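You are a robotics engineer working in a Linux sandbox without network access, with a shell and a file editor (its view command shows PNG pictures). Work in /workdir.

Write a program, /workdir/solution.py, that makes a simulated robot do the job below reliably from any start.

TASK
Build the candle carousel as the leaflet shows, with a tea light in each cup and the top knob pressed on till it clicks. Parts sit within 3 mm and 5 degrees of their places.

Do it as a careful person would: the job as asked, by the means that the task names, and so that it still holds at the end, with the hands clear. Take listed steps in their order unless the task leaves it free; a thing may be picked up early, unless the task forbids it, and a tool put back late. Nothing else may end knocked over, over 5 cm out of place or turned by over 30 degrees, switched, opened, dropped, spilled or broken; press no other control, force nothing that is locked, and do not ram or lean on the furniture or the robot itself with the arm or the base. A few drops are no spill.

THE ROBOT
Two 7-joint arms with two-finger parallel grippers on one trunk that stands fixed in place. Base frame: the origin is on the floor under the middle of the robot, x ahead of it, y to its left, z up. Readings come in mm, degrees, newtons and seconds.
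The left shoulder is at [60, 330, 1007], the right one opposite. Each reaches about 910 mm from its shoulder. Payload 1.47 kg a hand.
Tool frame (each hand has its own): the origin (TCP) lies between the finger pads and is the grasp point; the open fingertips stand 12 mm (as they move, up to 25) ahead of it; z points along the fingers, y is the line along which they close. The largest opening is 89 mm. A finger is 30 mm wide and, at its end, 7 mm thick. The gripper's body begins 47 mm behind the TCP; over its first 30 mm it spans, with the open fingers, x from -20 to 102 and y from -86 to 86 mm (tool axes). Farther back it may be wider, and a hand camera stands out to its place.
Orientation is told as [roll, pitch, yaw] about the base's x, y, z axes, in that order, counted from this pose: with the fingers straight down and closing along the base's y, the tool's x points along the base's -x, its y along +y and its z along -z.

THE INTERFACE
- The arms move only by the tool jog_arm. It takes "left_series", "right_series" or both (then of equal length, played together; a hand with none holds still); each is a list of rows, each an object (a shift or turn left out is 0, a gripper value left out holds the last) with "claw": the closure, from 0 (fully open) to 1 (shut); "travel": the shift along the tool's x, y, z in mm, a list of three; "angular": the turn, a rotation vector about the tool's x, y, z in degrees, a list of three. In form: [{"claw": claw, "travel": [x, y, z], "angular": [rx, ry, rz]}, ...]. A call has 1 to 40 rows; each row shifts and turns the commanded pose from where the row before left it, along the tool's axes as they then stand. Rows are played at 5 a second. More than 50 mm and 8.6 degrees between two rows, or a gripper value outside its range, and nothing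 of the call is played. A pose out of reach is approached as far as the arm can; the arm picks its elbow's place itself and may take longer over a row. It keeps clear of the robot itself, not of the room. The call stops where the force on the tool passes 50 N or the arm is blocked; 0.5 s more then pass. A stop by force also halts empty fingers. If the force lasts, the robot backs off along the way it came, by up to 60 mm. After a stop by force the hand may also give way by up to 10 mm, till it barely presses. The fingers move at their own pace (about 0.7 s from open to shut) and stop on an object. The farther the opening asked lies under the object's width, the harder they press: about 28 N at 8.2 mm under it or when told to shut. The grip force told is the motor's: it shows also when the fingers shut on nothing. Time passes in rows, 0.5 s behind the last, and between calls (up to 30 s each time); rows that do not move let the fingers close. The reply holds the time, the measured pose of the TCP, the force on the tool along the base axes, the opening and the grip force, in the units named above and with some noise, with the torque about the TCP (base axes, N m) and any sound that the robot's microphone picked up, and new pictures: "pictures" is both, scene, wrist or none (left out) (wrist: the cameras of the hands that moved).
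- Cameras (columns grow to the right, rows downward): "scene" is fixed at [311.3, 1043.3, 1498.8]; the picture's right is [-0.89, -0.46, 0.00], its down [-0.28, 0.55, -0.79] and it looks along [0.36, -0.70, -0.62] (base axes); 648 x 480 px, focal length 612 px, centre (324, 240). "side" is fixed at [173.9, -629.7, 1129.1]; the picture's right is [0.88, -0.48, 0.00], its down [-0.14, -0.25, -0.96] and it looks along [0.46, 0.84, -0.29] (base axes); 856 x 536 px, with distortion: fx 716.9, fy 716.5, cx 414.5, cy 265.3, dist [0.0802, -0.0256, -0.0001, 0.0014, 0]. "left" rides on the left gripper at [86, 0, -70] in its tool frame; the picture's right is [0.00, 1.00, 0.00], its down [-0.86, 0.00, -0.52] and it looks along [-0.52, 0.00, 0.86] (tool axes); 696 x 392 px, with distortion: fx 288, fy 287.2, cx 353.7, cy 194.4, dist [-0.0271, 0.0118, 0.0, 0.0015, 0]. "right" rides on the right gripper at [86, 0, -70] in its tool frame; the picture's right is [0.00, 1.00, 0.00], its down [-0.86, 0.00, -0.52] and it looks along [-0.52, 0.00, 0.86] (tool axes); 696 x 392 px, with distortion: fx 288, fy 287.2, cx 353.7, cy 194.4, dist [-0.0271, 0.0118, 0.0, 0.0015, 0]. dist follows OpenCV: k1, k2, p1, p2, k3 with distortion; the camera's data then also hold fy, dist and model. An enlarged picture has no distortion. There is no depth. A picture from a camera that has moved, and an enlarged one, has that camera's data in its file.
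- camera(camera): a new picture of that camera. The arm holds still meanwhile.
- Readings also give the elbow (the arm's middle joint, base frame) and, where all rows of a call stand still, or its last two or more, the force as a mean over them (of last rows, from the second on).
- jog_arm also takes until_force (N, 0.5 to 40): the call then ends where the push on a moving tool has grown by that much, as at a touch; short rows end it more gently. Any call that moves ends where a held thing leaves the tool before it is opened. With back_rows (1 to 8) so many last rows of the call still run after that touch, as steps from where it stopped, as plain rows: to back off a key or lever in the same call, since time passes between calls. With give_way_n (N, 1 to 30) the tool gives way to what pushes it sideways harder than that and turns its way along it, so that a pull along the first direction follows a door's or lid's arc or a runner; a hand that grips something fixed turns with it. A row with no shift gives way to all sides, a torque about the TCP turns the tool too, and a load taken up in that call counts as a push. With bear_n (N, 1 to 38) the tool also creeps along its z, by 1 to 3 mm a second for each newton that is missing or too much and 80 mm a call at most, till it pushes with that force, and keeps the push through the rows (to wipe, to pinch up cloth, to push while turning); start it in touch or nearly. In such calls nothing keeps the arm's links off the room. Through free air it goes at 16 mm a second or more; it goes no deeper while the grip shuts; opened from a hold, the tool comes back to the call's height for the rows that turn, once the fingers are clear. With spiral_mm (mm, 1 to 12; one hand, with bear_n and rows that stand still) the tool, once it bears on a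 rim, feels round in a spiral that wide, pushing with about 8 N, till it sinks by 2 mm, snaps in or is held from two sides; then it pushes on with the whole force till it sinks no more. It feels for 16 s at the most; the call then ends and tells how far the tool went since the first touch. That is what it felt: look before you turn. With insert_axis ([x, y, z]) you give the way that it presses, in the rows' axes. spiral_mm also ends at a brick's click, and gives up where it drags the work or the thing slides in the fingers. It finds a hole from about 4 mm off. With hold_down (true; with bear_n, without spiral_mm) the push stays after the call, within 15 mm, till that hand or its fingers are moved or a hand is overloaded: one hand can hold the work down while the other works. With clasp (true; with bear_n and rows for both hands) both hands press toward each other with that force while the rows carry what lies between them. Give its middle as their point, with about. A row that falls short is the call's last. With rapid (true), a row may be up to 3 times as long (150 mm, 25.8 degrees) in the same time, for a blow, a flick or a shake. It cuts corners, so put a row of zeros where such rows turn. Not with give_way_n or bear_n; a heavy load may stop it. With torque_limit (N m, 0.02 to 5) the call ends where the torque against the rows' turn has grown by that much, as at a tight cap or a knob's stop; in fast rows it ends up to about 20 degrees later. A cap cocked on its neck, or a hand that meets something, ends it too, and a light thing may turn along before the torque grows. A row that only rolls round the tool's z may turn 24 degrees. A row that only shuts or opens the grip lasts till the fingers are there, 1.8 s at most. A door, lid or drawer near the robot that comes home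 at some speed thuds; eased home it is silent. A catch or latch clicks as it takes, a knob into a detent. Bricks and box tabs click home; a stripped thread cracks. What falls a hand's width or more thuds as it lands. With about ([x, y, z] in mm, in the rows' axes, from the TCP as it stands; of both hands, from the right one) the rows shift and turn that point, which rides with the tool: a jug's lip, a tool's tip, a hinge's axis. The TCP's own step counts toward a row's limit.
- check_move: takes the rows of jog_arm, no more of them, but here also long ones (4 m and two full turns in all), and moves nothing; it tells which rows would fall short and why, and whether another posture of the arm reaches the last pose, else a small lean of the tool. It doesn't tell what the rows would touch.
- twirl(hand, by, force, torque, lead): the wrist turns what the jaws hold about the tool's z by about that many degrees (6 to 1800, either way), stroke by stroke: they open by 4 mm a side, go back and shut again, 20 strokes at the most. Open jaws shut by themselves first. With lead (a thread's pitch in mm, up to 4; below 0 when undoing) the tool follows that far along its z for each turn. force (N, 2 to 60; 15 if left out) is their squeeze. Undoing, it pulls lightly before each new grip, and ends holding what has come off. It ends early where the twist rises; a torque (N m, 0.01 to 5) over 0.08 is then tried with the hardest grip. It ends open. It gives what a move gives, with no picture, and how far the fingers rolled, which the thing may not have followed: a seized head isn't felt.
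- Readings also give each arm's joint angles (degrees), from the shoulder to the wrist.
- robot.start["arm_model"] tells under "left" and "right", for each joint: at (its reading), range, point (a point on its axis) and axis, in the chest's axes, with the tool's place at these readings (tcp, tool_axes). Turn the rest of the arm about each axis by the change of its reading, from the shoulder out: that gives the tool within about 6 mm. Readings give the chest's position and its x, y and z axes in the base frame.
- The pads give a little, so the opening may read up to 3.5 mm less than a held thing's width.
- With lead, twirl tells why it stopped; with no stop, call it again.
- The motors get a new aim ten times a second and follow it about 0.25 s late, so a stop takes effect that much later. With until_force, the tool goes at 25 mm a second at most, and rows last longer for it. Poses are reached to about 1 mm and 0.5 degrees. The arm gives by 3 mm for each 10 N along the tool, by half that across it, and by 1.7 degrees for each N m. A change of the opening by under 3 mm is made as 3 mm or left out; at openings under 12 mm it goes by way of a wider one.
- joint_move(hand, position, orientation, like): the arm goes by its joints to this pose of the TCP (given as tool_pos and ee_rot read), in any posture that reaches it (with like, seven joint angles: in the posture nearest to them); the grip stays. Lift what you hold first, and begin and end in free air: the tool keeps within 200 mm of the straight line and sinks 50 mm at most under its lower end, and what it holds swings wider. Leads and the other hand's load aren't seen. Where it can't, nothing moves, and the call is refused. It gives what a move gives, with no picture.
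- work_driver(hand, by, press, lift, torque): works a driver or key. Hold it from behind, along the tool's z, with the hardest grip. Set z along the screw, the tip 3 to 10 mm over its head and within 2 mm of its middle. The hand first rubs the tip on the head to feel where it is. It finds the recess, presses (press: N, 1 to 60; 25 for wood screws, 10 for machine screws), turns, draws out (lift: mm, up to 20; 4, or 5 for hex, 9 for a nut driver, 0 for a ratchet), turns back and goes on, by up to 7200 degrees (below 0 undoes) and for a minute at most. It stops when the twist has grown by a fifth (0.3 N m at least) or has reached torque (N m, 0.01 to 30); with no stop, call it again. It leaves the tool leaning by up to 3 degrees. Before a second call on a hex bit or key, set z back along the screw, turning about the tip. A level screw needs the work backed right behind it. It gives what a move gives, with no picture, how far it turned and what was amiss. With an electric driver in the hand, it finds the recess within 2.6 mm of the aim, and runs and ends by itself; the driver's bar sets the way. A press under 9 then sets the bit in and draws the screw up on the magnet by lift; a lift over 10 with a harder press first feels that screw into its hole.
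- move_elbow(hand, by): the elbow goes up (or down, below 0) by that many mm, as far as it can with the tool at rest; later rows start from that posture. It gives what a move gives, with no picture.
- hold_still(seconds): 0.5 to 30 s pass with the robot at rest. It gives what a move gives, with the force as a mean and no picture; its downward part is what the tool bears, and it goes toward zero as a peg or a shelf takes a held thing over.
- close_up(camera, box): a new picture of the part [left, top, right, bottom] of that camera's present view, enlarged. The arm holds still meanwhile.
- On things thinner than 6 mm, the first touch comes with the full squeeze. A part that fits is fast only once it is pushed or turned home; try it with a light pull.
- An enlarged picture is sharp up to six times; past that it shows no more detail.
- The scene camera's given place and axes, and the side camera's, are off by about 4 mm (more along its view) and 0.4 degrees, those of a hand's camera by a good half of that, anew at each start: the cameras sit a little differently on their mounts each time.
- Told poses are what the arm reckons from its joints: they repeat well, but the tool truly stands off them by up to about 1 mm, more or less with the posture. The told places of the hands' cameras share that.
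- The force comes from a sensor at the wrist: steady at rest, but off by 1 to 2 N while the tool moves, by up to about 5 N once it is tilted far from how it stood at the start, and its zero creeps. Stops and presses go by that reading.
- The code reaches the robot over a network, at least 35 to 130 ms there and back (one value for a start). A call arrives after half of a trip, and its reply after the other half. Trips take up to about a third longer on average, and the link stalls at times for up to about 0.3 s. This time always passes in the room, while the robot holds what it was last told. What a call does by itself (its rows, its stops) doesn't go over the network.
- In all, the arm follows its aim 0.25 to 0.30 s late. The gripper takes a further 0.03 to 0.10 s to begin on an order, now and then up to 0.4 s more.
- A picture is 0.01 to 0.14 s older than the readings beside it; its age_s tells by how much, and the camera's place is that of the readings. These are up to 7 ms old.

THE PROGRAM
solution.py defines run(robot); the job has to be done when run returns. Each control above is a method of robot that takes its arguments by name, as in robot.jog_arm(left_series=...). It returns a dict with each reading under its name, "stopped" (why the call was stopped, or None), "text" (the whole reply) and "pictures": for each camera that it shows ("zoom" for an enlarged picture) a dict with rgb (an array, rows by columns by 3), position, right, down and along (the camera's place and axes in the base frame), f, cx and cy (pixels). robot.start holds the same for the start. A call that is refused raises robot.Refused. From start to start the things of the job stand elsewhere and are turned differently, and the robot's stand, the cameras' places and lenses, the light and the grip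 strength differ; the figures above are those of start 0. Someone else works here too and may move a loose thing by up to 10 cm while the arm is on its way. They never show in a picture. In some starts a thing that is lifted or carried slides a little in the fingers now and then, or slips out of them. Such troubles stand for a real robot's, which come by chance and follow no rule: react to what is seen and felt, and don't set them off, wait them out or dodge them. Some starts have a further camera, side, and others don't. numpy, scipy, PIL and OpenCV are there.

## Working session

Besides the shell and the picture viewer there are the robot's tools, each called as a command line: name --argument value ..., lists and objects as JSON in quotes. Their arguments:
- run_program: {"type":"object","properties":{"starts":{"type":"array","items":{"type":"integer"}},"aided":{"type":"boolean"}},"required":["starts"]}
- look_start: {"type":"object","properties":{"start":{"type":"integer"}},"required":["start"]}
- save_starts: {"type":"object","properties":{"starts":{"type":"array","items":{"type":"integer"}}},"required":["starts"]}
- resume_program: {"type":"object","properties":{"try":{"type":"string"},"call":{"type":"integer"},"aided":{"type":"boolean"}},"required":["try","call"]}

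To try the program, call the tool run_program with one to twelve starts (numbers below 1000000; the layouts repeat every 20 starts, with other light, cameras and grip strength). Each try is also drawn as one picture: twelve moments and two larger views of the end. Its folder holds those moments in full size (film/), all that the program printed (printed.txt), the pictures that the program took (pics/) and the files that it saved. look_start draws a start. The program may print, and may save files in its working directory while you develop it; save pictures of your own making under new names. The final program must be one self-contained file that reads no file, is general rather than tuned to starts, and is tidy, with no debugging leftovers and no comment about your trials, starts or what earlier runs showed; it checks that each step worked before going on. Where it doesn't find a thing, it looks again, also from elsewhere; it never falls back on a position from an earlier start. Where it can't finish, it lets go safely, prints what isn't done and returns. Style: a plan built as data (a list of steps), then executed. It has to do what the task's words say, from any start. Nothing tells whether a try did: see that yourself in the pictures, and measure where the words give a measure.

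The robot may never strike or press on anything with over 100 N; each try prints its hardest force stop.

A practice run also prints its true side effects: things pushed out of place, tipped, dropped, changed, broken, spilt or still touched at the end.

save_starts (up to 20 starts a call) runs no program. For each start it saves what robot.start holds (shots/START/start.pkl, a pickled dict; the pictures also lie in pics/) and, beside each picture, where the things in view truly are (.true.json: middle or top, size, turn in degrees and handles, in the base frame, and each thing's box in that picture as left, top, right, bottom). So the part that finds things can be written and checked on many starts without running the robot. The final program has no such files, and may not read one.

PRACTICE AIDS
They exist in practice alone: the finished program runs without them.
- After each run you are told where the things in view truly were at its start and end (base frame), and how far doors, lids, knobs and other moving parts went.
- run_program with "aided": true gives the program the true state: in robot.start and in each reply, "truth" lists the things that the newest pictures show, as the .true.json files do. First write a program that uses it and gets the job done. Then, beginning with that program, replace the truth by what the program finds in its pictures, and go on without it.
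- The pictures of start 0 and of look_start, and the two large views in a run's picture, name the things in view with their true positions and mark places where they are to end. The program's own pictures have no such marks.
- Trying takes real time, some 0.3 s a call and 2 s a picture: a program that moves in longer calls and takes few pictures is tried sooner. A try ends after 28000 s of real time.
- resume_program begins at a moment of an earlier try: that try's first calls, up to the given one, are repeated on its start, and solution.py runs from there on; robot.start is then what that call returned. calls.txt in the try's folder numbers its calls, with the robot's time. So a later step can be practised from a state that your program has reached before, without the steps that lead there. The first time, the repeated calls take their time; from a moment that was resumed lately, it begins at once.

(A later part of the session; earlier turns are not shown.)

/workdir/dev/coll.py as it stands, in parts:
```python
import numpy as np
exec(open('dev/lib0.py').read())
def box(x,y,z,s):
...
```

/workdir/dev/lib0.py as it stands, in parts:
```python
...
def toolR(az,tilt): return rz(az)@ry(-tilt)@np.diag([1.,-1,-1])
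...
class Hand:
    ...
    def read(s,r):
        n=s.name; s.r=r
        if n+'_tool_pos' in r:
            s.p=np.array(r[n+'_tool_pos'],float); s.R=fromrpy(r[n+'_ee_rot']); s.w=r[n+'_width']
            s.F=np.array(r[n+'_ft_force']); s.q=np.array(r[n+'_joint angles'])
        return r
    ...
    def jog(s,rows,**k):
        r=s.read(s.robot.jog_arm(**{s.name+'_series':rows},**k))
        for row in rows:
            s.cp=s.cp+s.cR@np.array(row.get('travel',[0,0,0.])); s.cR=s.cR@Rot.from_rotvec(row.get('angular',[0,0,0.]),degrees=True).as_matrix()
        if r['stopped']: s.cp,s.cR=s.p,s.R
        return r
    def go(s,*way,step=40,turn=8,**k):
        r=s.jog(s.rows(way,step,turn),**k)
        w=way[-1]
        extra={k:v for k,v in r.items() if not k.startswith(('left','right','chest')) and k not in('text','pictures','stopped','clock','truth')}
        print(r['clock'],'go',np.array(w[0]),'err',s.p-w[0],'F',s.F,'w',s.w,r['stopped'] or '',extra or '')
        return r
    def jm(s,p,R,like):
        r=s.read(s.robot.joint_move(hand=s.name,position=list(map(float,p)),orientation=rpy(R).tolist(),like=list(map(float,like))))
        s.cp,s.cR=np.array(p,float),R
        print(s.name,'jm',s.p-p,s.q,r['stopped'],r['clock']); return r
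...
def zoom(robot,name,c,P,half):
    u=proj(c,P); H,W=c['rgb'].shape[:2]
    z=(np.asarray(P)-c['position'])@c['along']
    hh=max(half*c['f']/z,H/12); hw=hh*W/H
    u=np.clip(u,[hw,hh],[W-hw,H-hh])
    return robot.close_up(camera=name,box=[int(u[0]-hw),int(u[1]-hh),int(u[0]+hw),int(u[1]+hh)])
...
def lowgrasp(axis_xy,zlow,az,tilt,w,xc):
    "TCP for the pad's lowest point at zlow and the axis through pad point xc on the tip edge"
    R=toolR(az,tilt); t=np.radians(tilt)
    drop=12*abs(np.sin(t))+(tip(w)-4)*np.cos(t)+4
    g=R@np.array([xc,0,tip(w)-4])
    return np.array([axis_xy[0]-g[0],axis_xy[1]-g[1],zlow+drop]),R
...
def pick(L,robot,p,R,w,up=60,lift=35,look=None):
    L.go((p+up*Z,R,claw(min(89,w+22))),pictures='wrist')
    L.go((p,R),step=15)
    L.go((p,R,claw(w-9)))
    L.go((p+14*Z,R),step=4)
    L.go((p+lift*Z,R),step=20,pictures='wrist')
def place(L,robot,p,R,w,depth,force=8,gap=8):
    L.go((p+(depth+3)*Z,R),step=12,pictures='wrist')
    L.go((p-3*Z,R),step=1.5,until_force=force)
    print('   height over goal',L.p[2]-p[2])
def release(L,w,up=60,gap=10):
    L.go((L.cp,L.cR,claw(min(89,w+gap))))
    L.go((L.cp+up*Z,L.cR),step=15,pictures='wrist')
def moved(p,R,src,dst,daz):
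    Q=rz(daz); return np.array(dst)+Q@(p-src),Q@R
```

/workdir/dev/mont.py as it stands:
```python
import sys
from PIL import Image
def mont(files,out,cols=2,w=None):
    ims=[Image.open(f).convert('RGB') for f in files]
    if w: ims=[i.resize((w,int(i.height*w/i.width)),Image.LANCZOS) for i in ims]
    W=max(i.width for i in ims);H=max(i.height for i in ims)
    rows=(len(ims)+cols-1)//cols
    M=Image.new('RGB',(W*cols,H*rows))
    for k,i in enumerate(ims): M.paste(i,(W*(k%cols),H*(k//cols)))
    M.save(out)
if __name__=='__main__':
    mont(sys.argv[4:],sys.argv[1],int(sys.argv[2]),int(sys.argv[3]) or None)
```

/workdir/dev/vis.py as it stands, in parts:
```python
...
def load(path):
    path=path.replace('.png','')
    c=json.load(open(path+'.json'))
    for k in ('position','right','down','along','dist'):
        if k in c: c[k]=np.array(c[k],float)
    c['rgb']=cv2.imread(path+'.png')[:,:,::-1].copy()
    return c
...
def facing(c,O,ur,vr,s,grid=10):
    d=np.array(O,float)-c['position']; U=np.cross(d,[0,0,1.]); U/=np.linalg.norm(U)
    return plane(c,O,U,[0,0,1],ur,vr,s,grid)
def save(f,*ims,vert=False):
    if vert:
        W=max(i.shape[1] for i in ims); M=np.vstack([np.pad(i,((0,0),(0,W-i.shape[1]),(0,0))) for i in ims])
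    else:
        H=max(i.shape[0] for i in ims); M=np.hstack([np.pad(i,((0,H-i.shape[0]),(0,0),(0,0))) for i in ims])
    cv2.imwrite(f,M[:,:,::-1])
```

```bash
cd /workdir; R=$(ls -d runs/* | tail -1); cat $R/printed.txt | cut -c1-250 | sed 's/  */ /g' | head -60; ls $R/pics/*.png | xargs -n1 basename | xargs
```

```text
right jm [1.9 1.2 0.4] [ 13. -4. -54.1 105.8 -3.4 76.7 -175.4] None 2.9
left jm [ 0.3 -0.4 -0.2] [ 9.6 15.7 4.6 91.8 -1.4 72.5 -12.3] None 6.4
7.6 go [600. 200. 900.] err [ 0. -0.4 0.4] F [ 0. -0.1 0.4] w 52.7 
9.1 go [600. 200. 900.] err [-0.3 -0.3 0.1] F [-0.1 -0.2 0. ] w 52.7 
10.1 go [600. 200. 900.] err [-0.3 -0.1 0.1] F [ 0.1 -0.4 -0.1] w 52.7 
11.2 go [600. 200. 900.] err [-0.3 -0.2 0.1] F [-0.1 -0.4 -0.2] w 52.7 
13.0 go [600 200 980] err [-0.5 -1.1 -0.4] F [ 0.2 -0.9 0.1] w 88.8 
14.8 go [751.29 109.2 951.61] err [ 0.41 0.2 -0.31] F [ 0.4 -1.4 -0.2] w 44.7 
16.8 go [784.57 98.39 870.99] err [-0.37 -0.49 0.71] F [ 0.1 -1. 0. ] w 44.7 
18.0 go [784.57 98.39 870.99] err [-0.27 -0.49 -0.29] F [ 0.3 -1.5 -0.3] w 14.7 
19.4 go [784.57 98.39 884.99] err [ 0.03 -0.39 0.11] F [ 0.4 -0.9 -0.6] w 14.7 
20.3 go [784.57 98.39 915.99] err [-0.07 0.61 -0.29] F [ 0.5 -0.8 -0.6] w 14.7 
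22.9 go [714.1 251.15 912.99] err [ 0.4 -1.75 -0.39] F [ 0.1 -0.7 -0.5] w 14.7 
24.9 go [714.1 251.15 887.99] err [-0.5 -0.85 0.11] F [ 0.1 -0.8 -0.5] w 14.7 
28.1 go [714.1 251.15 869.99] err [ 0.6 -0.35 4.51] F [-0.9 -1.2 4.4] w 14.7 
 height over goal 1.509618943233363
29.5 go [714.1 251.15 869.99] err [ 0.7 -0.45 4.41] F [ 0.1 -0.6 -0.5] w 44.3 
31.3 go [674.32 255.33 939.27] err [-0.02 -0.73 -0.27] F [ 0.1 -0.7 -1. ] w 44.7 
34.4 go [789.62 19.51 839.5 ] err [-0.62 -0.01 -0.1 ] F [ 0.6 -0.9 -0.6] w 44.3 
35.2 go [789.62 19.51 839.5 ] err [-0.42 0.19 0.2 ] F [-0.2 -1.2 -0.3] w 47.7 
37.0 go [789.62 19.51 769.5 ] err [0.18 0.09 0.4 ] F [-0.1 -1.2 -0.4] w 47.7 
38.2 go [789.62 19.51 769.5 ] err [0.18 0.09 0.6 ] F [ 0. -1.1 0.3] w 26.0 
39.5 go [789.62 19.51 783.5 ] err [ 0.18 -0.11 0.4 ] F [-0.2 -0.8 -0.4] w 26.0 
40.5 go [789.62 19.51 804.5 ] err [ 0.48 -0.21 0.5 ] F [ 0.2 -1. -0.6] w 26.0 
45.2 go [719.86 326.97 807.5 ] err [ 0.24 -0.17 -0. ] F [ 0. -1.1 -0.4] w 26.0 
46.4 go [719.86 326.97 787.5 ] err [ 0.54 0.03 -0.3 ] F [-0.1 -1. -0.2] w 26.0 
49.4 go [719.86 326.97 769.5 ] err [0.54 0.13 6.7 ] F [-0.4 -0.9 0.1] w 26.0 stopped in row 12 (left hand): the force on the tool changed by as much as was asked; the commanded pose now lies on the row's line, as far along as the tool got {'stopped 
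 height over goal 3.6956584475788077
50.4 go [720.4 327.1 776.2] err [ 0. -0.1 -0.1] F [-0.2 -1.2 -0.4] w 35.7 
52.0 go [720.4 327.1 846.2] err [-0.4 -0.4 -0.3] F [-0.1 -0.9 -0.2] w 35.7 
56.2 go [789.62 -44.49 839.5 ] err [-1.12 -0.11 -2.5 ] F [-0.5 -1. -0.7] w 35.7 
57.2 go [789.62 -44.49 839.5 ] err [-0.92 0.09 -2.2 ] F [-0.4 -0.8 -0.5] w 47.7 
58.9 go [789.62 -44.49 769.5 ] err [-0.02 -0.11 -1.9 ] F [ 0. -1.2 -0.6] w 47.7 
60.6 go [789.62 -44.49 769.5 ] err [-0.02 -0.01 -2. ] F [ 0. -1.4 -0.4] w 26.0 
62.0 go [789.62 -44.49 783.5 ] err [ 0.18 -0.21 -1.5 ] F [-0.3 -1.3 -0.8] w 26.0 
63.0 go [789.62 -44.49 804.5 ] err [ 0.18 -0.11 -2.3 ] F [-0.1 -1. -0.4] w 26.0 
67.4 go [719.86 173.03 807.5 ] err [ 0.14 0.27 -1. ] F [ 0.3 -0.6 -0.8] w 26.0 
68.4 go [719.86 173.03 787.5 ] err [ 0.44 0.27 -0. ] F [ 0.2 -0.7 -0.2] w 26.0 
70.5 go [719.86 173.03 769.5 ] err [ 0.14 0.37 12.5 ] F [-0.2 -0.8 -0.4] w 26.0 stopped in row 8 (left hand): the force on the tool changed by as much as was asked; the commanded pose now lies on the row's line, as far along as the tool got {'stoppe
 height over goal 9.495658447578762
71.4 go [720. 173.4 782. ] err [ 0.1 -0.1 0.1] F [ 0.2 -0.7 -0.2] w 35.3 
73.0 go [720. 173.4 852. ] err [ 0.6 -0.3 -0.1] F [ 0.1 -0.8 -1.1] w 35.3 
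000_left.png 000_right.png 000_scene.png 000_side.png 005_zoom.png 007_zoom.png 009_zoom.png 011_zoom.png 014_left.png 015_left.png 019_left.png 020_zoom.png 021_zoom.png 022_left.png 023_zoom.png 024_left.png 028_left.png 031_left.png 036_left.png 037_zoom.png 038_zoom.png 039_left.png 041_left.png 045_left.png 046_zoom.png 049_left.png 054_left.png 055_zoom.png 056_zoom.png 057_left.png 059_left.png 062_left.png 064_zoom.png
```

```bash
cd /workdir; cat > /tmp/t.py <<'E'
import sys; sys.path.insert(0,'dev')
from vis import *
P='runs/007_start0/pics/'
O=(600,200,900)
ims=[facing(load(P+n+'_zoom'),O,(-80,80 if n!='005' else 120),(-30,260),2.7) for n in ('005','007','009','011')]
save('/tmp/a.png',*ims)
a=facing(load(P+'020_zoom'),(795,95,728+45),(-25,25),(-10,30),10,5)
b=facing(load(P+'037_zoom'),(795,17,727+35),(-35,35),(-10,70),10,5)
d=facing(load(P+'021_zoom'),(795,95,728+45),(-70,50),(90,210),6,10)
save('/tmp/b.png',a,b,d)
E
python3 /tmp/t.py; P=runs/007_start0/pics;  python3 dev/mont.py /tmp/c.png 2 0 $P/{015_left,023_zoom,039_left,038_zoom,059_left,064_zoom}.png
```

```text
(no output)
```

View /tmp/a.png

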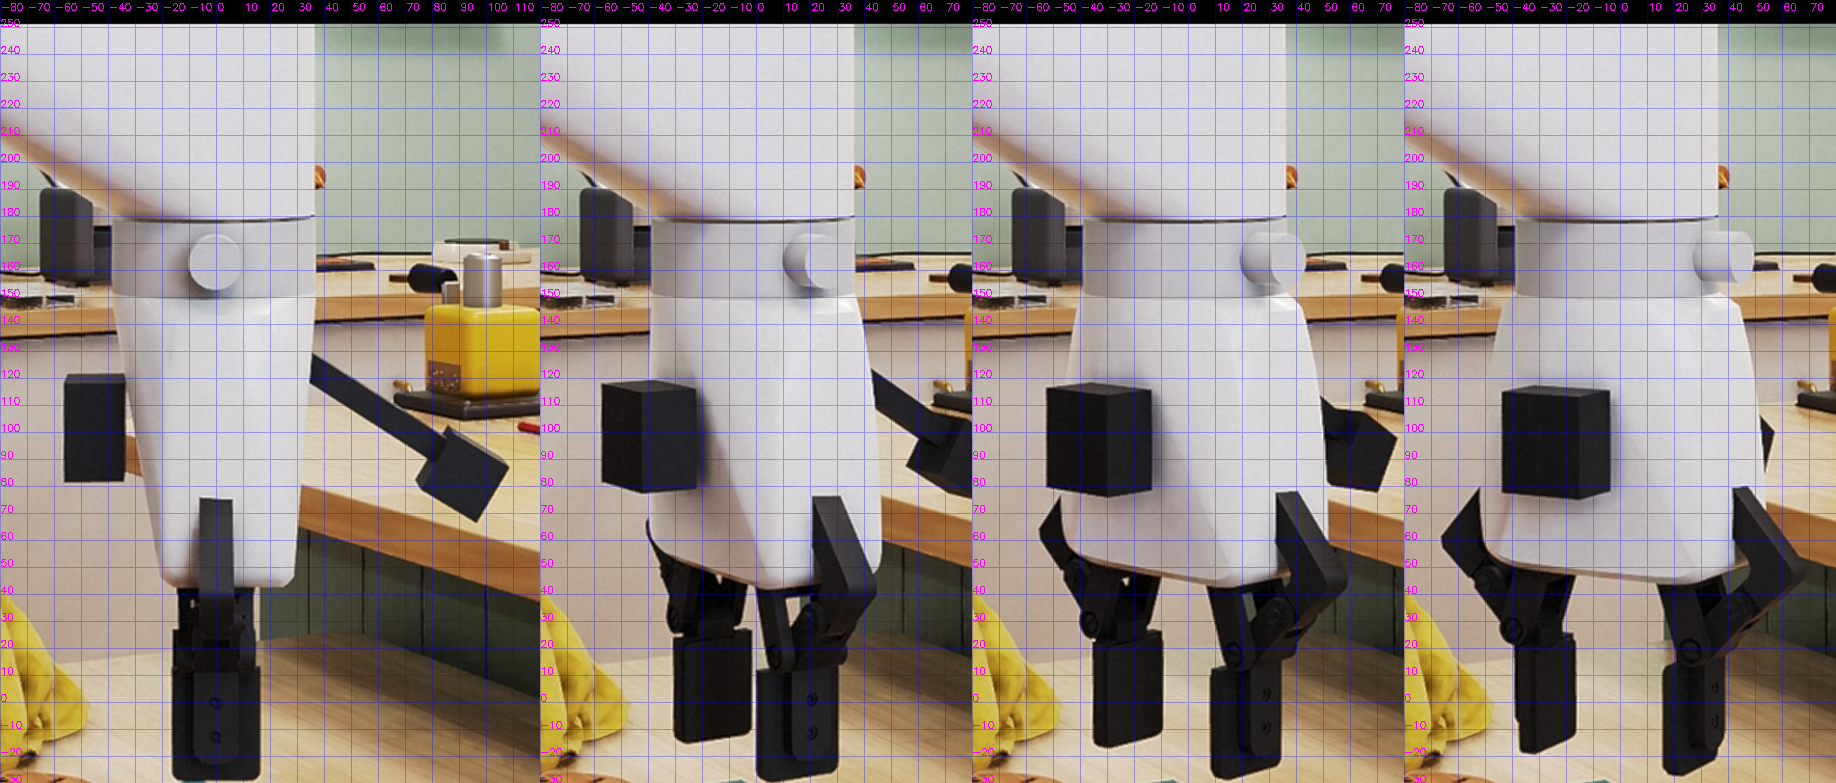

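View /tmp/b.png

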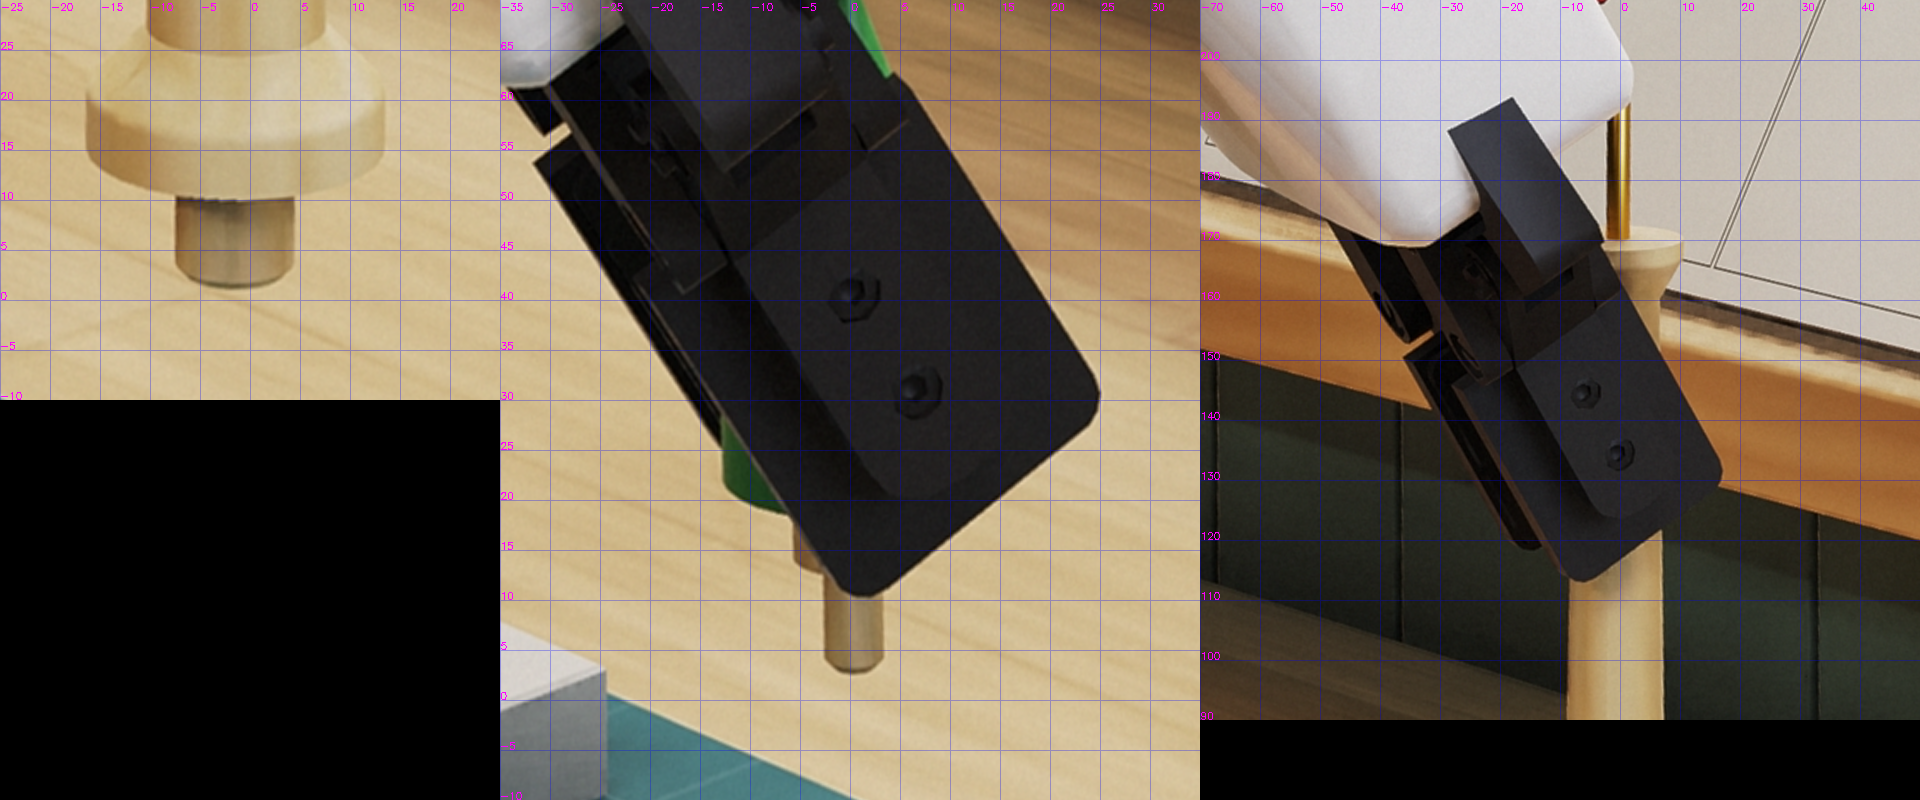

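View /tmp/c.png

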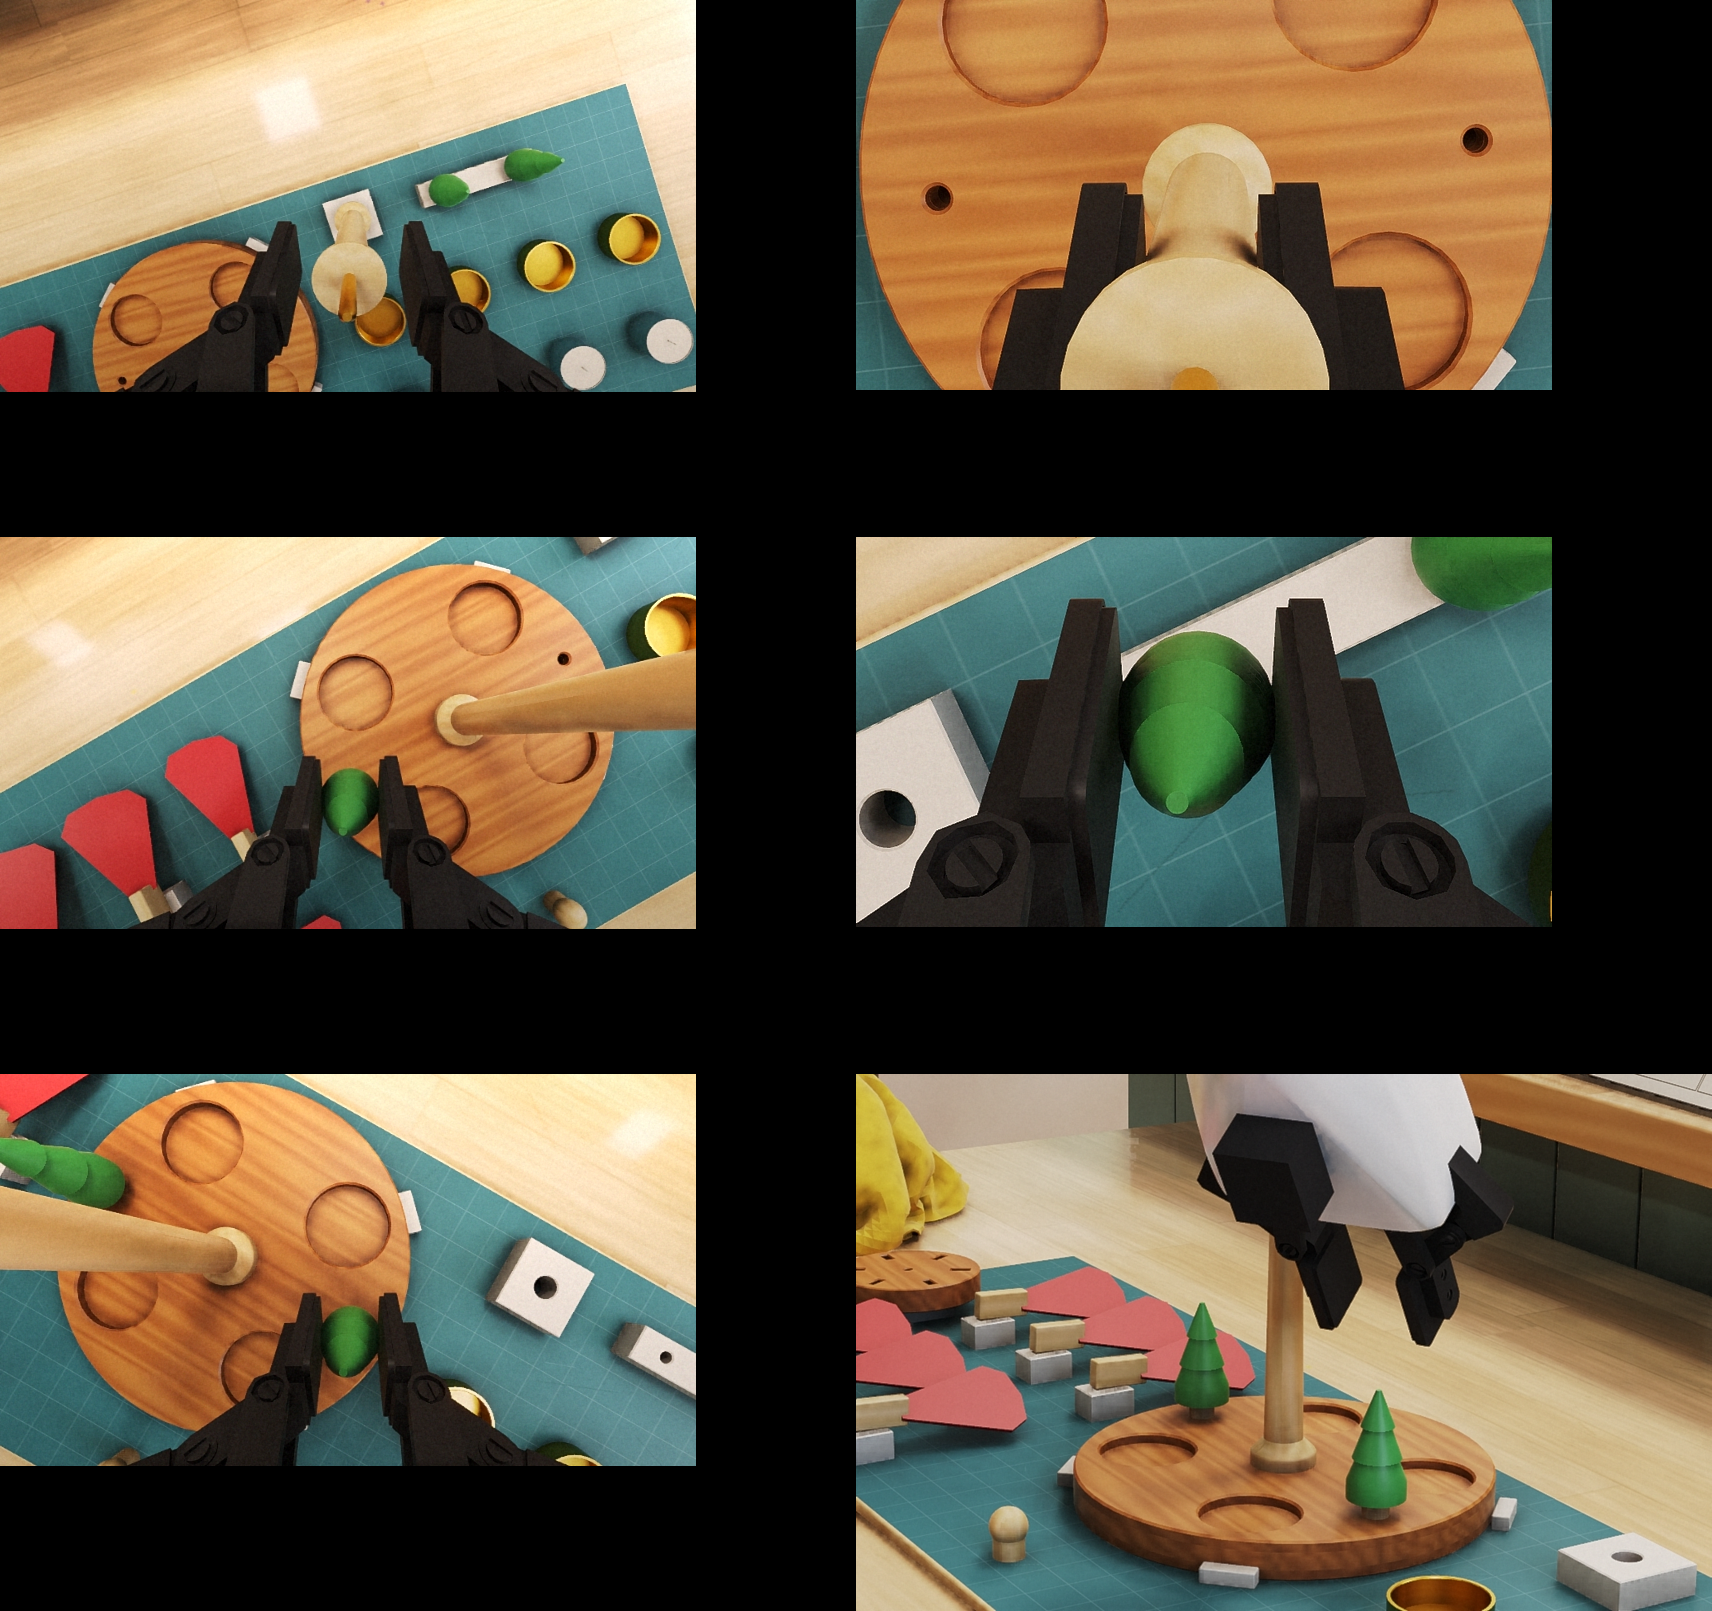

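```bash
cd /workdir; tail -3 runs/007_start0/calls.txt; python3 - <<'E'
s=open('dev/lib0.py').read()
s=s.replace("if r['stopped']: s.cp,s.cR=s.p,s.R","if r['stopped']: s.cp=s.p")
s=s.replace("""        for row in rows:
            s.cp""","""        R_=s.cR
        for row in rows:
            s.cp""")
s=s.replace("if not k.startswith(('left','right','chest'))","if not k.startswith(('left','right','chest','stopped'))").replace("r['stopped'] or '',extra","(r['stopped'] or '')[:60],extra")
open('dev/lib0.py','w').write(s)
E
cat dev/lib0.py > solution.py; cat >> solution.py <<'E'
def run(robot):
    L=Hand(robot,'left')
    side=robot.camera(camera='side')['pictures']['side']
    B=np.array([725,250,744.])
    L.go(((620,150,870),toolR(0,20)))
    jobs=[((705,100),(770,205),0,-8),((705,25),(770,295),0,8),((705,-50),(680,295),22,5),((705,-125),(680,205),22,-5)]
    jobs+=[((615,100),(770,205),0,-8),((615,25),(770,295),0,8),((615,-50),(680,295),15,5),((615,-125),(680,205),15,-5)]
    for k,(src,dst,tilt,az) in enumerate(jobs):
        w=43 if k<4 else 38
        src=np.array([*src,726.]); dst=np.array([*dst,740. if k<4 else 742])
        p,R=lowgrasp(src,732 if k<4 else 736,-10,tilt,w,-5 if tilt else 0)
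        h=(800-726)*Z
        L.go((p+50*Z,R))
        pick(L,robot,p,R,w,50,50)
        if k in(0,2,4,6): zoom(robot,'left',L.r['pictures']['left'],src+60*Z,32)
        q,Q=moved(p,R,src,dst,az+10)
        sg=np.sign(dst[1]-250); zz=q[2]+65
        lane=[((580,p[1],zz),R),((580,250+sg*150,zz),Q),((q[0]-15,250+sg*150,zz),Q),((q[0],250+sg*100,zz),Q)] if dst[0]>725 else [((600,p[1],zz),R),((600,q[1],zz),Q)]
        if sg<0 and dst[0]>725: lane=[((p[0],p[1],zz),R)]+lane[2:]
        L.go(*lane,((q[0],q[1],zz),Q),(q+20*Z,Q),pictures='wrist')
        place(L,robot,q,Q,w,5)
        release(L,w,65,8)
        if k in(0,1,3,7): zoom(robot,'side',side,B+60*Z,120)
        L.go(*lane[::-1])
    src=np.array([695,605,738.])
    p,R=lowgrasp(src,734,0,30,81,-2)
    L.go(((580,300,900),R),((600,605,850),R))
    pick(L,robot,p,R,81,60,60)
    q,Q=moved(p,R,src,(725,250,899),0)
    L.go((p+(-60,0,210),R),(q+(-70,0,40),Q),pictures='wrist')
    zoom(robot,'left',L.r['pictures']['left'],(725,250,905),25)
    L.go((q+40*Z,Q),pictures='wrist')
    zoom(robot,'side',side,(725,250,920),60)
    place(L,robot,q,Q,81,24)
    zoom(robot,'side',side,(725,250,920),60)
    release(L,81,60)
    zoom(robot,'left',L.r['pictures']['left'],(725,250,913),45)
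    src=np.array([578,395,738.])
    p,R=lowgrasp(src,740,0,0,8,-3)
    L.go(((580,300,1000),R),(p+100*Z,R))
    pick(L,robot,p,R,8,50,60)
    zoom(robot,'left',L.r['pictures']['left'],src+(30,0,70),40)
    L.go(((560,200,1000),R),((520,100,1090),toolR(-25,0)))
    zoom(robot,'side',side,(540,90,1065),20)
    L.go(((520,100,1090),toolR(65,0)))
    zoom(robot,'side',side,(520,100,1065),20)
E
```

```text
50 71.4 s jog_arm
51 73.0 s jog_arm
52 73.1 s close_up
```

resume_program --try "runs/007_start0" --call 51

```text
start 0: the program ran to its end; ended at 261 s after 133 calls; force stops 0; side effects: none; picture: runs/008_start0/film.png
truly, at the start (base frame, mm): carousel post middle [795.0, 95.0, 823.0], turned -90.0 degrees; wooden tree middle [795.0, 17.0, 760.0], turned -90.0 degrees; wooden tree middle [795.0, -47.0, 760.0], turned -90.0 degrees; candle cup middle [705.0, 100.0, 732.0], turned -90.0 degrees; tea light middle [615.0, 100.0, 734.0], turned -90.0 degrees; candle cup middle [705.0, 25.0, 732.0], turned -90.0 degrees; tea light middle [615.0, 25.0, 734.0], turned -90.0 degrees; candle cup middle [705.0, -50.0, 732.0], turned -90.0 degrees; tea light middle [615.0, -50.0, 734.0], turned -90.0 degrees; candle cup middle [705.0, -125.0, 732.0], turned -90.0 degrees; tea light middle [615.0, -125.0, 734.0], turned -90.0 degrees; fan hub middle [695.0, 605.0, 745.0], turned -90.0 degrees; fan blade middle [618.0, 395.0, 742.0], turned 0.0 degrees; fan blade middle [618.0, 463.0, 742.0], turned 0.0 degrees; fan blade middle [618.0, 531.0, 742.0], turned 0.0 degrees; fan blade middle [748.0, 395.0, 742.0], turned 0.0 degrees
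truly, at the end (base frame, mm): carousel post middle [725.0, 251.0, 827.0], turned -78.0 degrees; wooden tree middle [725.0, 324.0, 766.0], turned -94.0 degrees; wooden tree middle [725.0, 176.0, 766.0], turned -35.0 degrees; candle cup middle [743.0, 102.0, 732.0], turned -83.0 degrees; tea light middle [615.0, 100.0, 734.0], turned -90.0 degrees; candle cup middle [705.0, 25.0, 732.0], turned -90.0 degrees; tea light middle [615.0, 25.0, 734.0], turned -90.0 degrees; candle cup middle [705.0, -50.0, 732.0], turned -90.0 degrees; tea light middle [615.0, -50.0, 734.0], turned -90.0 degrees; candle cup middle [705.0, -125.0, 732.0], turned -90.0 degrees; tea light middle [615.0, -125.0, 734.0], turned -90.0 degrees; fan hub middle [695.0, 605.0, 745.0], turned -90.0 degrees; fan blade middle [618.0, 395.0, 742.0], turned 0.0 degrees; fan blade middle [618.0, 463.0, 742.0], turned 0.0 degrees; fan blade middle [618.0, 531.0, 742.0], turned 0.0 degrees; fan blade middle [748.0, 395.0, 742.0], turned 0.0 degrees
 [-0.3 -0.3 -0.4] w 28.3  
213.8 go [ 614.65 -124.94  812.45] err [-47.75 645.24 139.75] F [-0.3  0.   0. ] w 28.3  
217.3 go [679.65 205.03 798.45] err [-233.95  629.97  164.25] F [-0.6  0.  -0.3] w 28.3  
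218.3 go [679.65 205.03 786.45] err [-237.95  629.07  165.65] F [-0.1  0.1 -0.1] w 28.3  
220.5 go [679.65 205.03 775.45] err [-241.05  627.97  166.65] F [-0.1  0.  -0.5] w 28.3  
   height over goal 163.65181252032085
221.5 go [679.65 205.03 775.45] err [-241.15  628.07  165.55] F [-0.2  0.1 -0.1] w 45.1  
223.2 go [679.65 205.03 840.45] err [-220.85  631.67  162.15] F [-0.1  0.  -0.1] w 45.1  
226.2 go [ 600.   -124.94  843.45] err [-34.6  639.14 143.95] F [-0.3 -0.1  0.1] w 45.1  
230.3 go [600 605 850] err [-329.2  398.9  243.6] F [-0.4  0.3 -0.1] w 45.1  
231.2 go [691.24 605.   813.51] err [-416.14  401.1   275.59] F [-0.5 -0.2 -0.7] w 88.0  
232.6 go [691.24 605.   753.51] err [-435.34  397.8   278.79] F [-0.1 -0.3 -0.5] w 88.0  
233.6 go [691.24 605.   753.51] err [-435.74  398.6   278.69] F [ 0.  -0.2 -0.5] w 71.2  
235.1 go [691.24 605.   767.51] err [-431.04  399.6   277.09] F [-0.2  0.1 -0.5] w 71.2  
236.3 go [691.24 605.   813.51] err [-416.24  400.8   274.59] F [-0.2  0.  -0.2] w 71.2  
237.1 go [651.24 250.   954.51] err [-376.84  755.2   136.69] F [-0.2 -0.4 -0.6] w 71.2  
237.9 go [721.24 250.   954.51] err [-443.74  755.4   135.19] F [-0.2  0.1 -0.4] w 71.2  
239.0 go [721.24 250.   941.51] err [-448.14  755.    135.79] F [-1.1 -0.2  0. ] w 71.2  
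243.6 go [721.24 250.   911.51] err [-457.24  754.6   138.29] F [-0.1  0.1 -0.1] w 71.2  
   height over goal 135.29450763054763
244.7 go [721.24 250.   911.51] err [-457.24  754.6   138.19] F [-0.2  0.  -0.1] w 88.0  
246.1 go [721.24 250.   971.51] err [-443.54  754.9   119.39] F [-0.6 -0.5 -0.3] w 88.0  
247.2 go [581.   395.   864.74] err [-306.4   609.5   227.26] F [ 0.1  0.  -0.4] w 88.0  
248.7 go [581.   395.   814.74] err [-300.3   619.8   228.96] F [-0.2 -0.3 -0.5] w 30.0  
250.1 go [581.   395.   764.74] err [-293.9   631.6   231.26] F [ 0.1 -0.3  0.2] w 30.0  
251.3 go [581.   395.   764.74] err [-294.1   631.8   231.36] F [-0.1 -0.3 -0.1] w 0.0  
253.4 go [581.   395.   778.74] err [-294.6   627.8   230.66] F [-0.8 -0.2 -0.3] w 0.0  
254.6 go [581.   395.   824.74] err [-301.2   617.4   227.96] F [-0.1  0.  -0.3] w 0.0  
257.5 go [ 520  100 1090] err [-172.   572.7  164.5] F [-0.4 -0.1 -1.1] w 0.0  
260.6 go [ 520  100 1090] err [-171.4  572.9  167.1] F [-0.1  0.1 -0.2] w 0.0
```

```bash
cd /workdir; R=$(ls -d runs/* | tail -1); cat $R/printed.txt | cut -c1-350 | sed 's/  */ /g' | head -18
```

```text
74.7 go [620 150 870] err [-0.3 0.5 0.4] F [-0.3 -0.7 -0.5] w 35.3 
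76.7 go [705. 100. 805.5] err [0.1 0.5 0.7] F [-0.4 -0.1 0.1] w 35.3 
78.6 go [705. 100. 805.5] err [ 0. 0.4 -0.2] F [-0.5 -0.3 -0.3] w 64.5 
80.0 go [705. 100. 755.5] err [ 0.7 0.7 -0.7] F [-0.2 -0.3 -0.3] w 64.5 
81.2 go [705. 100. 755.5] err [ 0.1 0.7 -0.2] F [-0.2 -0.3 -0.2] w 42.4 
82.6 go [705. 100. 769.5] err [ 0.1 0.7 -0.4] F [-0.2 -0.4 -0.5] w 42.4 
83.6 go [705. 100. 805.5] err [-0.8 1. -1.6] F [-0.3 0. -1. ] w 42.4 
84.9 go [770. 205. 789.5] err [ -27.2 -104.3 43.9] F [-0.4 -0.1 -0.7] w 42.4 
85.8 go [770. 205. 777.5] err [ -27.5 -104.6 45.5] F [-0.2 0.3 -0.1] w 42.4 
88.0 go [770. 205. 766.5] err [ -27.3 -104.2 43.8] F [-0.3 -0.5 -0.4] w 42.4 
 height over goal 40.80272326686759
89.0 go [770. 205. 766.5] err [ -27.3 -104.1 43.9] F [-0.5 -0.4 -0.4] w 50.4 
90.5 go [770. 205. 831.5] err [ -28.4 -104. 18.6] F [-0.2 -0.2 -0.3] w 50.4 
91.4 go [705. 100. 834.5] err [35.5 -2.2 15.1] F [-0.2 0. 0.1] w 50.4 
92.3 go [705. 25. 805.5] err [33.5 65.5 40.1] F [-0.1 -0.5 -0.4] w 50.4 
93.3 go [705. 25. 805.5] err [33.5 65.5 40.3] F [-0.5 -0.5 -0.4] w 64.5 
94.9 go [705. 25. 755.5] err [34.3 65.8 39.9] F [-0.2 -0.1 -0.5] w 64.5 
95.9 go [705. 25. 755.5] err [34.1 65.8 41. ] F [-0.5 -0.2 -0.2] w 33.6 
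```

```bash
cd /workdir; cat dev/lib0.py > solution.py; cat >> solution.py <<'E'
def reach(p,R):
    S=np.array([60,330,1007.]); z=R[:,2]; F=p-247*z
    d=S-F; side=d-(d@z)*z
    return 657-np.linalg.norm(F+76*side/np.linalg.norm(side)-S)
def run(robot):
    L=Hand(robot,'left')
    R=toolR(0,0); P=np.array([700,300,950.])
    L.jm(P,R,[0,0,0,120,0,60,0])
    L.go(((750,300,810),R))
    r=robot.check_move(left_series=[{'travel':[2,0,0]}]*25); print(r['text'][:1500]); print([k for k in r])
    for i in range(16):
        L.jog([{'travel':[3,0,0]}]); print(L.p,L.p-L.cp,round(reach(L.cp,R),1),L.q,L.r['stopped'],L.r['clock'])
    print(L.r['text'])
    L.jog([{'travel':[-30,0,0]}]); print(L.p,L.p-L.cp)
    L.jog([{'travel':[40,0,0]}]*2+[{'travel':[-10,0,0]}]); print(L.p,L.p-L.cp);print(L.r['text'])
    L.jog([{'travel':[-30,0,0]}]); print(L.p,L.p-L.cp)
E
```

```text
(no output)
```

run_program --starts '[2]'

```text
start 2: the program ran to its end; ended at 27 s after 22 calls; force stops 0; side effects: none; picture: runs/009_start2/film.png
truly, at the start (base frame, mm): carousel post middle [795.0, 95.0, 823.0], turned -90.0 degrees; wooden tree middle [795.0, 17.0, 760.0], turned -90.0 degrees; wooden tree middle [795.0, -47.0, 760.0], turned -90.0 degrees; candle cup middle [705.0, 100.0, 732.0], turned -90.0 degrees; tea light middle [615.0, 100.0, 734.0], turned -90.0 degrees; candle cup middle [705.0, 25.0, 732.0], turned -90.0 degrees; tea light middle [615.0, 25.0, 734.0], turned -90.0 degrees; candle cup middle [705.0, -50.0, 732.0], turned -90.0 degrees; tea light middle [615.0, -50.0, 734.0], turned -90.0 degrees; candle cup middle [705.0, -125.0, 732.0], turned -90.0 degrees; tea light middle [615.0, -125.0, 734.0], turned -90.0 degrees; fan hub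 middle [695.0, 605.0, 745.0], turned -90.0 degrees; fan blade middle [618.0, 395.0, 742.0], turned 0.0 degrees; fan blade middle [618.0, 463.0, 742.0], turned 0.0 degrees; fan blade middle [618.0, 531.0, 742.0], turned 0.0 degrees; fan blade middle [748.0, 395.0, 742.0], turned 0.0 degrees
truly, at the end (base frame, mm): carousel post middle [795.0, 95.0, 823.0], turned -90.0 degrees; wooden tree middle [795.0, 17.0, 760.0], turned -90.0 degrees; wooden tree middle [795.0, -47.0, 760.0], turned -90.0 degrees; candle cup middle [705.0, 100.0, 732.0], turned -90.0 degrees; tea light middle [615.0, 100.0, 734.0], turned -90.0 degrees; candle cup middle [705.0, 25.0, 732.0], turned -90.0 degrees; tea light middle [615.0, 25.0, 734.0], turned -90.0 degrees; candle cup middle [705.0, -50.0, 732.0], turned -90.0 degrees; tea light middle [615.0, -50.0, 734.0], turned -90.0 degrees; candle cup middle [705.0, -125.0, 732.0], turned -90.0 degrees; tea light middle [615.0, -125.0, 734.0], turned -90.0 degrees; fan hub middle [695.0, 605.0, 745.0], turned -90.0 degrees; fan blade middle [618.0, 395.0, 742.0], turned 0.0 degrees; fan blade middle [618.0, 463.0, 742.0], turned 0.0 degrees; fan blade middle [618.0, 531.0, 742.0], turned 0.0 degrees; fan blade middle [748.0, 395.0, 742.0], turned 0.0 degrees
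.8 300.  810.2] [-0.2  0.   0.2] 16.4 [ 2.4 65.2  0.1 41.6  0.  73.1  2.4] None 14.2
[776.6 300.1 810.8] [-0.4  0.1  0.8] 13.4 [ 2.4 66.9  0.1 38.5  0.  74.5  2.4] None 15.1
[780.1 299.4 810.5] [ 0.1 -0.6  0.5] 10.4 [ 2.4 69.8  0.1 33.2  0.  76.9  2.5] None 16.0
[782.6 299.8 810.5] [-0.4 -0.2  0.5] 7.5 [ 2.4 76.8 -0.2 20.4  0.2 82.7  2.4] None 17.1
[783.2 300.1 809.8] [-2.8  0.1 -0.2] 4.5 [ 2.4 74.2 -0.1 25.3  0.2 80.2  2.3] None 18.8
[783.5 300.2 810.1] [-5.5  0.2  0.1] 1.5 [ 2.4 74.2 -0.1 25.4  0.2 80.2  2.3] None 19.7
[784.4 299.4 810. ] [-7.6 -0.6  0. ] -1.5 [ 2.7 74.3 -1.4 25.1  1.4 80.1  2.2] None 21.2
[784.4 299.4 810.2] [-10.6  -0.6   0.2] -4.5 [ 2.7 74.3 -1.4 25.1  1.3 80.1  2.2] None 22.0
[785.6 299.  810. ] [-12.4  -1.    0. ] -7.5 [ 2.4 76.7  0.  20.8  0.  81.7  2.5] None 23.4
clock: 23.4
left_tool_pos: [785.6, 299.0, 810.0]
left_ee_rot: [0.1, 0.8, -179.9]
left_ft_force: [-0.1, 0.1, 0.6]
left_moment: [-0.02, 0.01, -0.03]
left_width: 88.8
left_gripper_force: 0.0
left_joint angles: [2.4, 76.7, 0.0, 20.8, 0.0, 81.7, 2.5]
left_elbow: [356.9, 317.0, 1023.0]
right_tool_pos: [384.1, -76.9, 1072.6]
right_ee_rot: [0.0, 0.0, 0.0]
right_ft_force: [0.1, -0.1, 0.0]
right_moment: [0.01, 0.01, 0.0]
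right_width: 88.8
right_gripper_force: 0.1
right_joint angles: [43.7, -13.2, -5.0, 113.4, -1.2, 79.8, -140.9]
right_elbow: [51.9, -344.0, 1303.9]
left joints allow a turn about the tool's z of: [0.0, 0.0]
chest position: [0.2, -0.3, 1007.1]
chest axes: [[1.0, 0.0, 0.0], [0.0, 1.0, 0.0001], [0.0, -0.0001, 1.0]]
[757.7 300.2 809.3] [-10.3   0.2  -0.7]
[785.7 299.7 810.4] [-52.3  -0.3   0.4]
clock: 25.6
left_tool_pos: [785.7, 299.7, 810.4]
left_ee_rot: [0.1, 0.8, -179.9]
left_ft_force: [0.0, -0.1, -0.7]
left_moment: [0.0, 0.0, 0.0]
left_width: 88.8
left_gripper_force: 0.0
left_joint angles: [1.5, 75.1, 4.3, 23.7, -4.2, 80.5, 3.3]
left_elbow: [355.9, 317.7, 1031.8]
left hand out of reach, approached as far as the arm can: row 1 (row 1: the arm is stretched; short by 13.0 mm and 0.0 degrees)
right_tool_pos: [384.1, -76.9, 1072.5]
right_ee_rot: [0.0, 0.0, 0.0]
right_ft_force: [-0.1, -0.2, -0.1]
right_moment: [0.03, -0.01, 0.0]
right_width: 88.8
right_gripper_force: 0.0
right_joint angles: [43.7, -13.2, -5.0, 113.4, -1.2, 79.7, -140.9]
right_elbow: [51.9, -344.0, 1303.9]
left joints allow a turn about the tool's z of: [180.0, -170.0]
chest position: [0.2, -0.3, 1007.1]
chest axes: [[1.0, 0.0, 0.0], [0.0, 1.0, 0.0], [0.0, 0.0, 1.0]]
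[754.9 299.3 809.5] [-53.1  -0.7  -0.5]
```

```bash
cd /workdir; R=$(ls -d runs/* | tail -1); cat $R/printed.txt | grep -v '^right\|^chest' | cut -c1-450 | sed 's/  */ /g' | head -48
```

```text
left jm [-0.4 -0.4 -0.3] [ 2.7 35.7 0.1 70. 0. 74.3 2.7] None 3.8
6.0 go [750 300 810] err [0.1 0.1 0.4] F [-0.2 0. -0.1] w 88.8 
left hand would fall short: row 18, 20, 22, 24 (row 18: the arm is stretched; short by 4.0 mm and 0.0 degrees; no clear posture reaches the last pose from here; it does with the tool turned by [21.0, -21.0, 0.0] degrees about the base axes)
['stopped', 'text', 'left hand would fall short', 'pictures']
[753.2 300.3 810.6] [0.2 0.3 0.6] 37.3 [ 2.4 56.4 0.1 57.5 0. 66. 2.5] None 7.8
[755.9 300.3 809.8] [-0.1 0.3 -0.2] 34.3 [ 2.4 57.4 0.1 55.8 0. 66.7 2.5] None 8.6
[758.9 300.1 810.2] [-0.1 0.1 0.2] 31.4 [ 2.4 58.4 0.1 54.1 0. 67.5 2.5] None 9.5
[762.2 299.8 809.3] [ 0.2 -0.2 -0.7] 28.4 [ 2.4 59.7 0.1 51.7 0. 68.5 2.5] None 10.4
[764.5 299.9 810.3] [-0.5 -0.1 0.3] 25.4 [ 2.4 60.6 0.1 49.9 0. 69.4 2.5] None 11.3
[768.1 300.3 810.4] [0.1 0.3 0.4] 22.4 [ 2.4 62.1 0.1 47.2 0. 70.6 2.4] None 12.4
[771. 300.3 810.3] [0. 0.3 0.3] 19.4 [ 2.4 63.5 0.1 44.8 0. 71.6 2.4] None 13.3
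[773.8 300. 810.2] [-0.2 0. 0.2] 16.4 [ 2.4 65.2 0.1 41.6 0. 73.1 2.4] None 14.2
[776.6 300.1 810.8] [-0.4 0.1 0.8] 13.4 [ 2.4 66.9 0.1 38.5 0. 74.5 2.4] None 15.1
[780.1 299.4 810.5] [ 0.1 -0.6 0.5] 10.4 [ 2.4 69.8 0.1 33.2 0. 76.9 2.5] None 16.0
[782.6 299.8 810.5] [-0.4 -0.2 0.5] 7.5 [ 2.4 76.8 -0.2 20.4 0.2 82.7 2.4] None 17.1
[783.2 300.1 809.8] [-2.8 0.1 -0.2] 4.5 [ 2.4 74.2 -0.1 25.3 0.2 80.2 2.3] None 18.8
[783.5 300.2 810.1] [-5.5 0.2 0.1] 1.5 [ 2.4 74.2 -0.1 25.4 0.2 80.2 2.3] None 19.7
[784.4 299.4 810. ] [-7.6 -0.6 0. ] -1.5 [ 2.7 74.3 -1.4 25.1 1.4 80.1 2.2] None 21.2
[784.4 299.4 810.2] [-10.6 -0.6 0.2] -4.5 [ 2.7 74.3 -1.4 25.1 1.3 80.1 2.2] None 22.0
[785.6 299. 810. ] [-12.4 -1. 0. ] -7.5 [ 2.4 76.7 0. 20.8 0. 81.7 2.5] None 23.4
clock: 23.4
left_tool_pos: [785.6, 299.0, 810.0]
left_ee_rot: [0.1, 0.8, -179.9]
left_ft_force: [-0.1, 0.1, 0.6]
left_moment: [-0.02, 0.01, -0.03]
left_width: 88.8
left_gripper_force: 0.0
left_joint angles: [2.4, 76.7, 0.0, 20.8, 0.0, 81.7, 2.5]
left_elbow: [356.9, 317.0, 1023.0]
left joints allow a turn about the tool's z of: [0.0, 0.0]
[757.7 300.2 809.3] [-10.3 0.2 -0.7]
[785.7 299.7 810.4] [-52.3 -0.3 0.4]
clock: 25.6
left_tool_pos: [785.7, 299.7, 810.4]
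left_ee_rot: [0.1, 0.8, -179.9]
left_ft_force: [0.0, -0.1, -0.7]
left_moment: [0.0, 0.0, 0.0]
left_width: 88.8
left_gripper_force: 0.0
left_joint angles: [1.5, 75.1, 4.3, 23.7, -4.2, 80.5, 3.3]
left_elbow: [355.9, 317.7, 1031.8]
left hand out of reach, approached as far as the arm can: row 1 (row 1: the arm is stretched; short by 13.0 mm and 0.0 degrees)
left joints allow a turn about the tool's z of: [180.0, -170.0]
[754.9 299.3 809.5] [-53.1 -0.7 -0.5]
```

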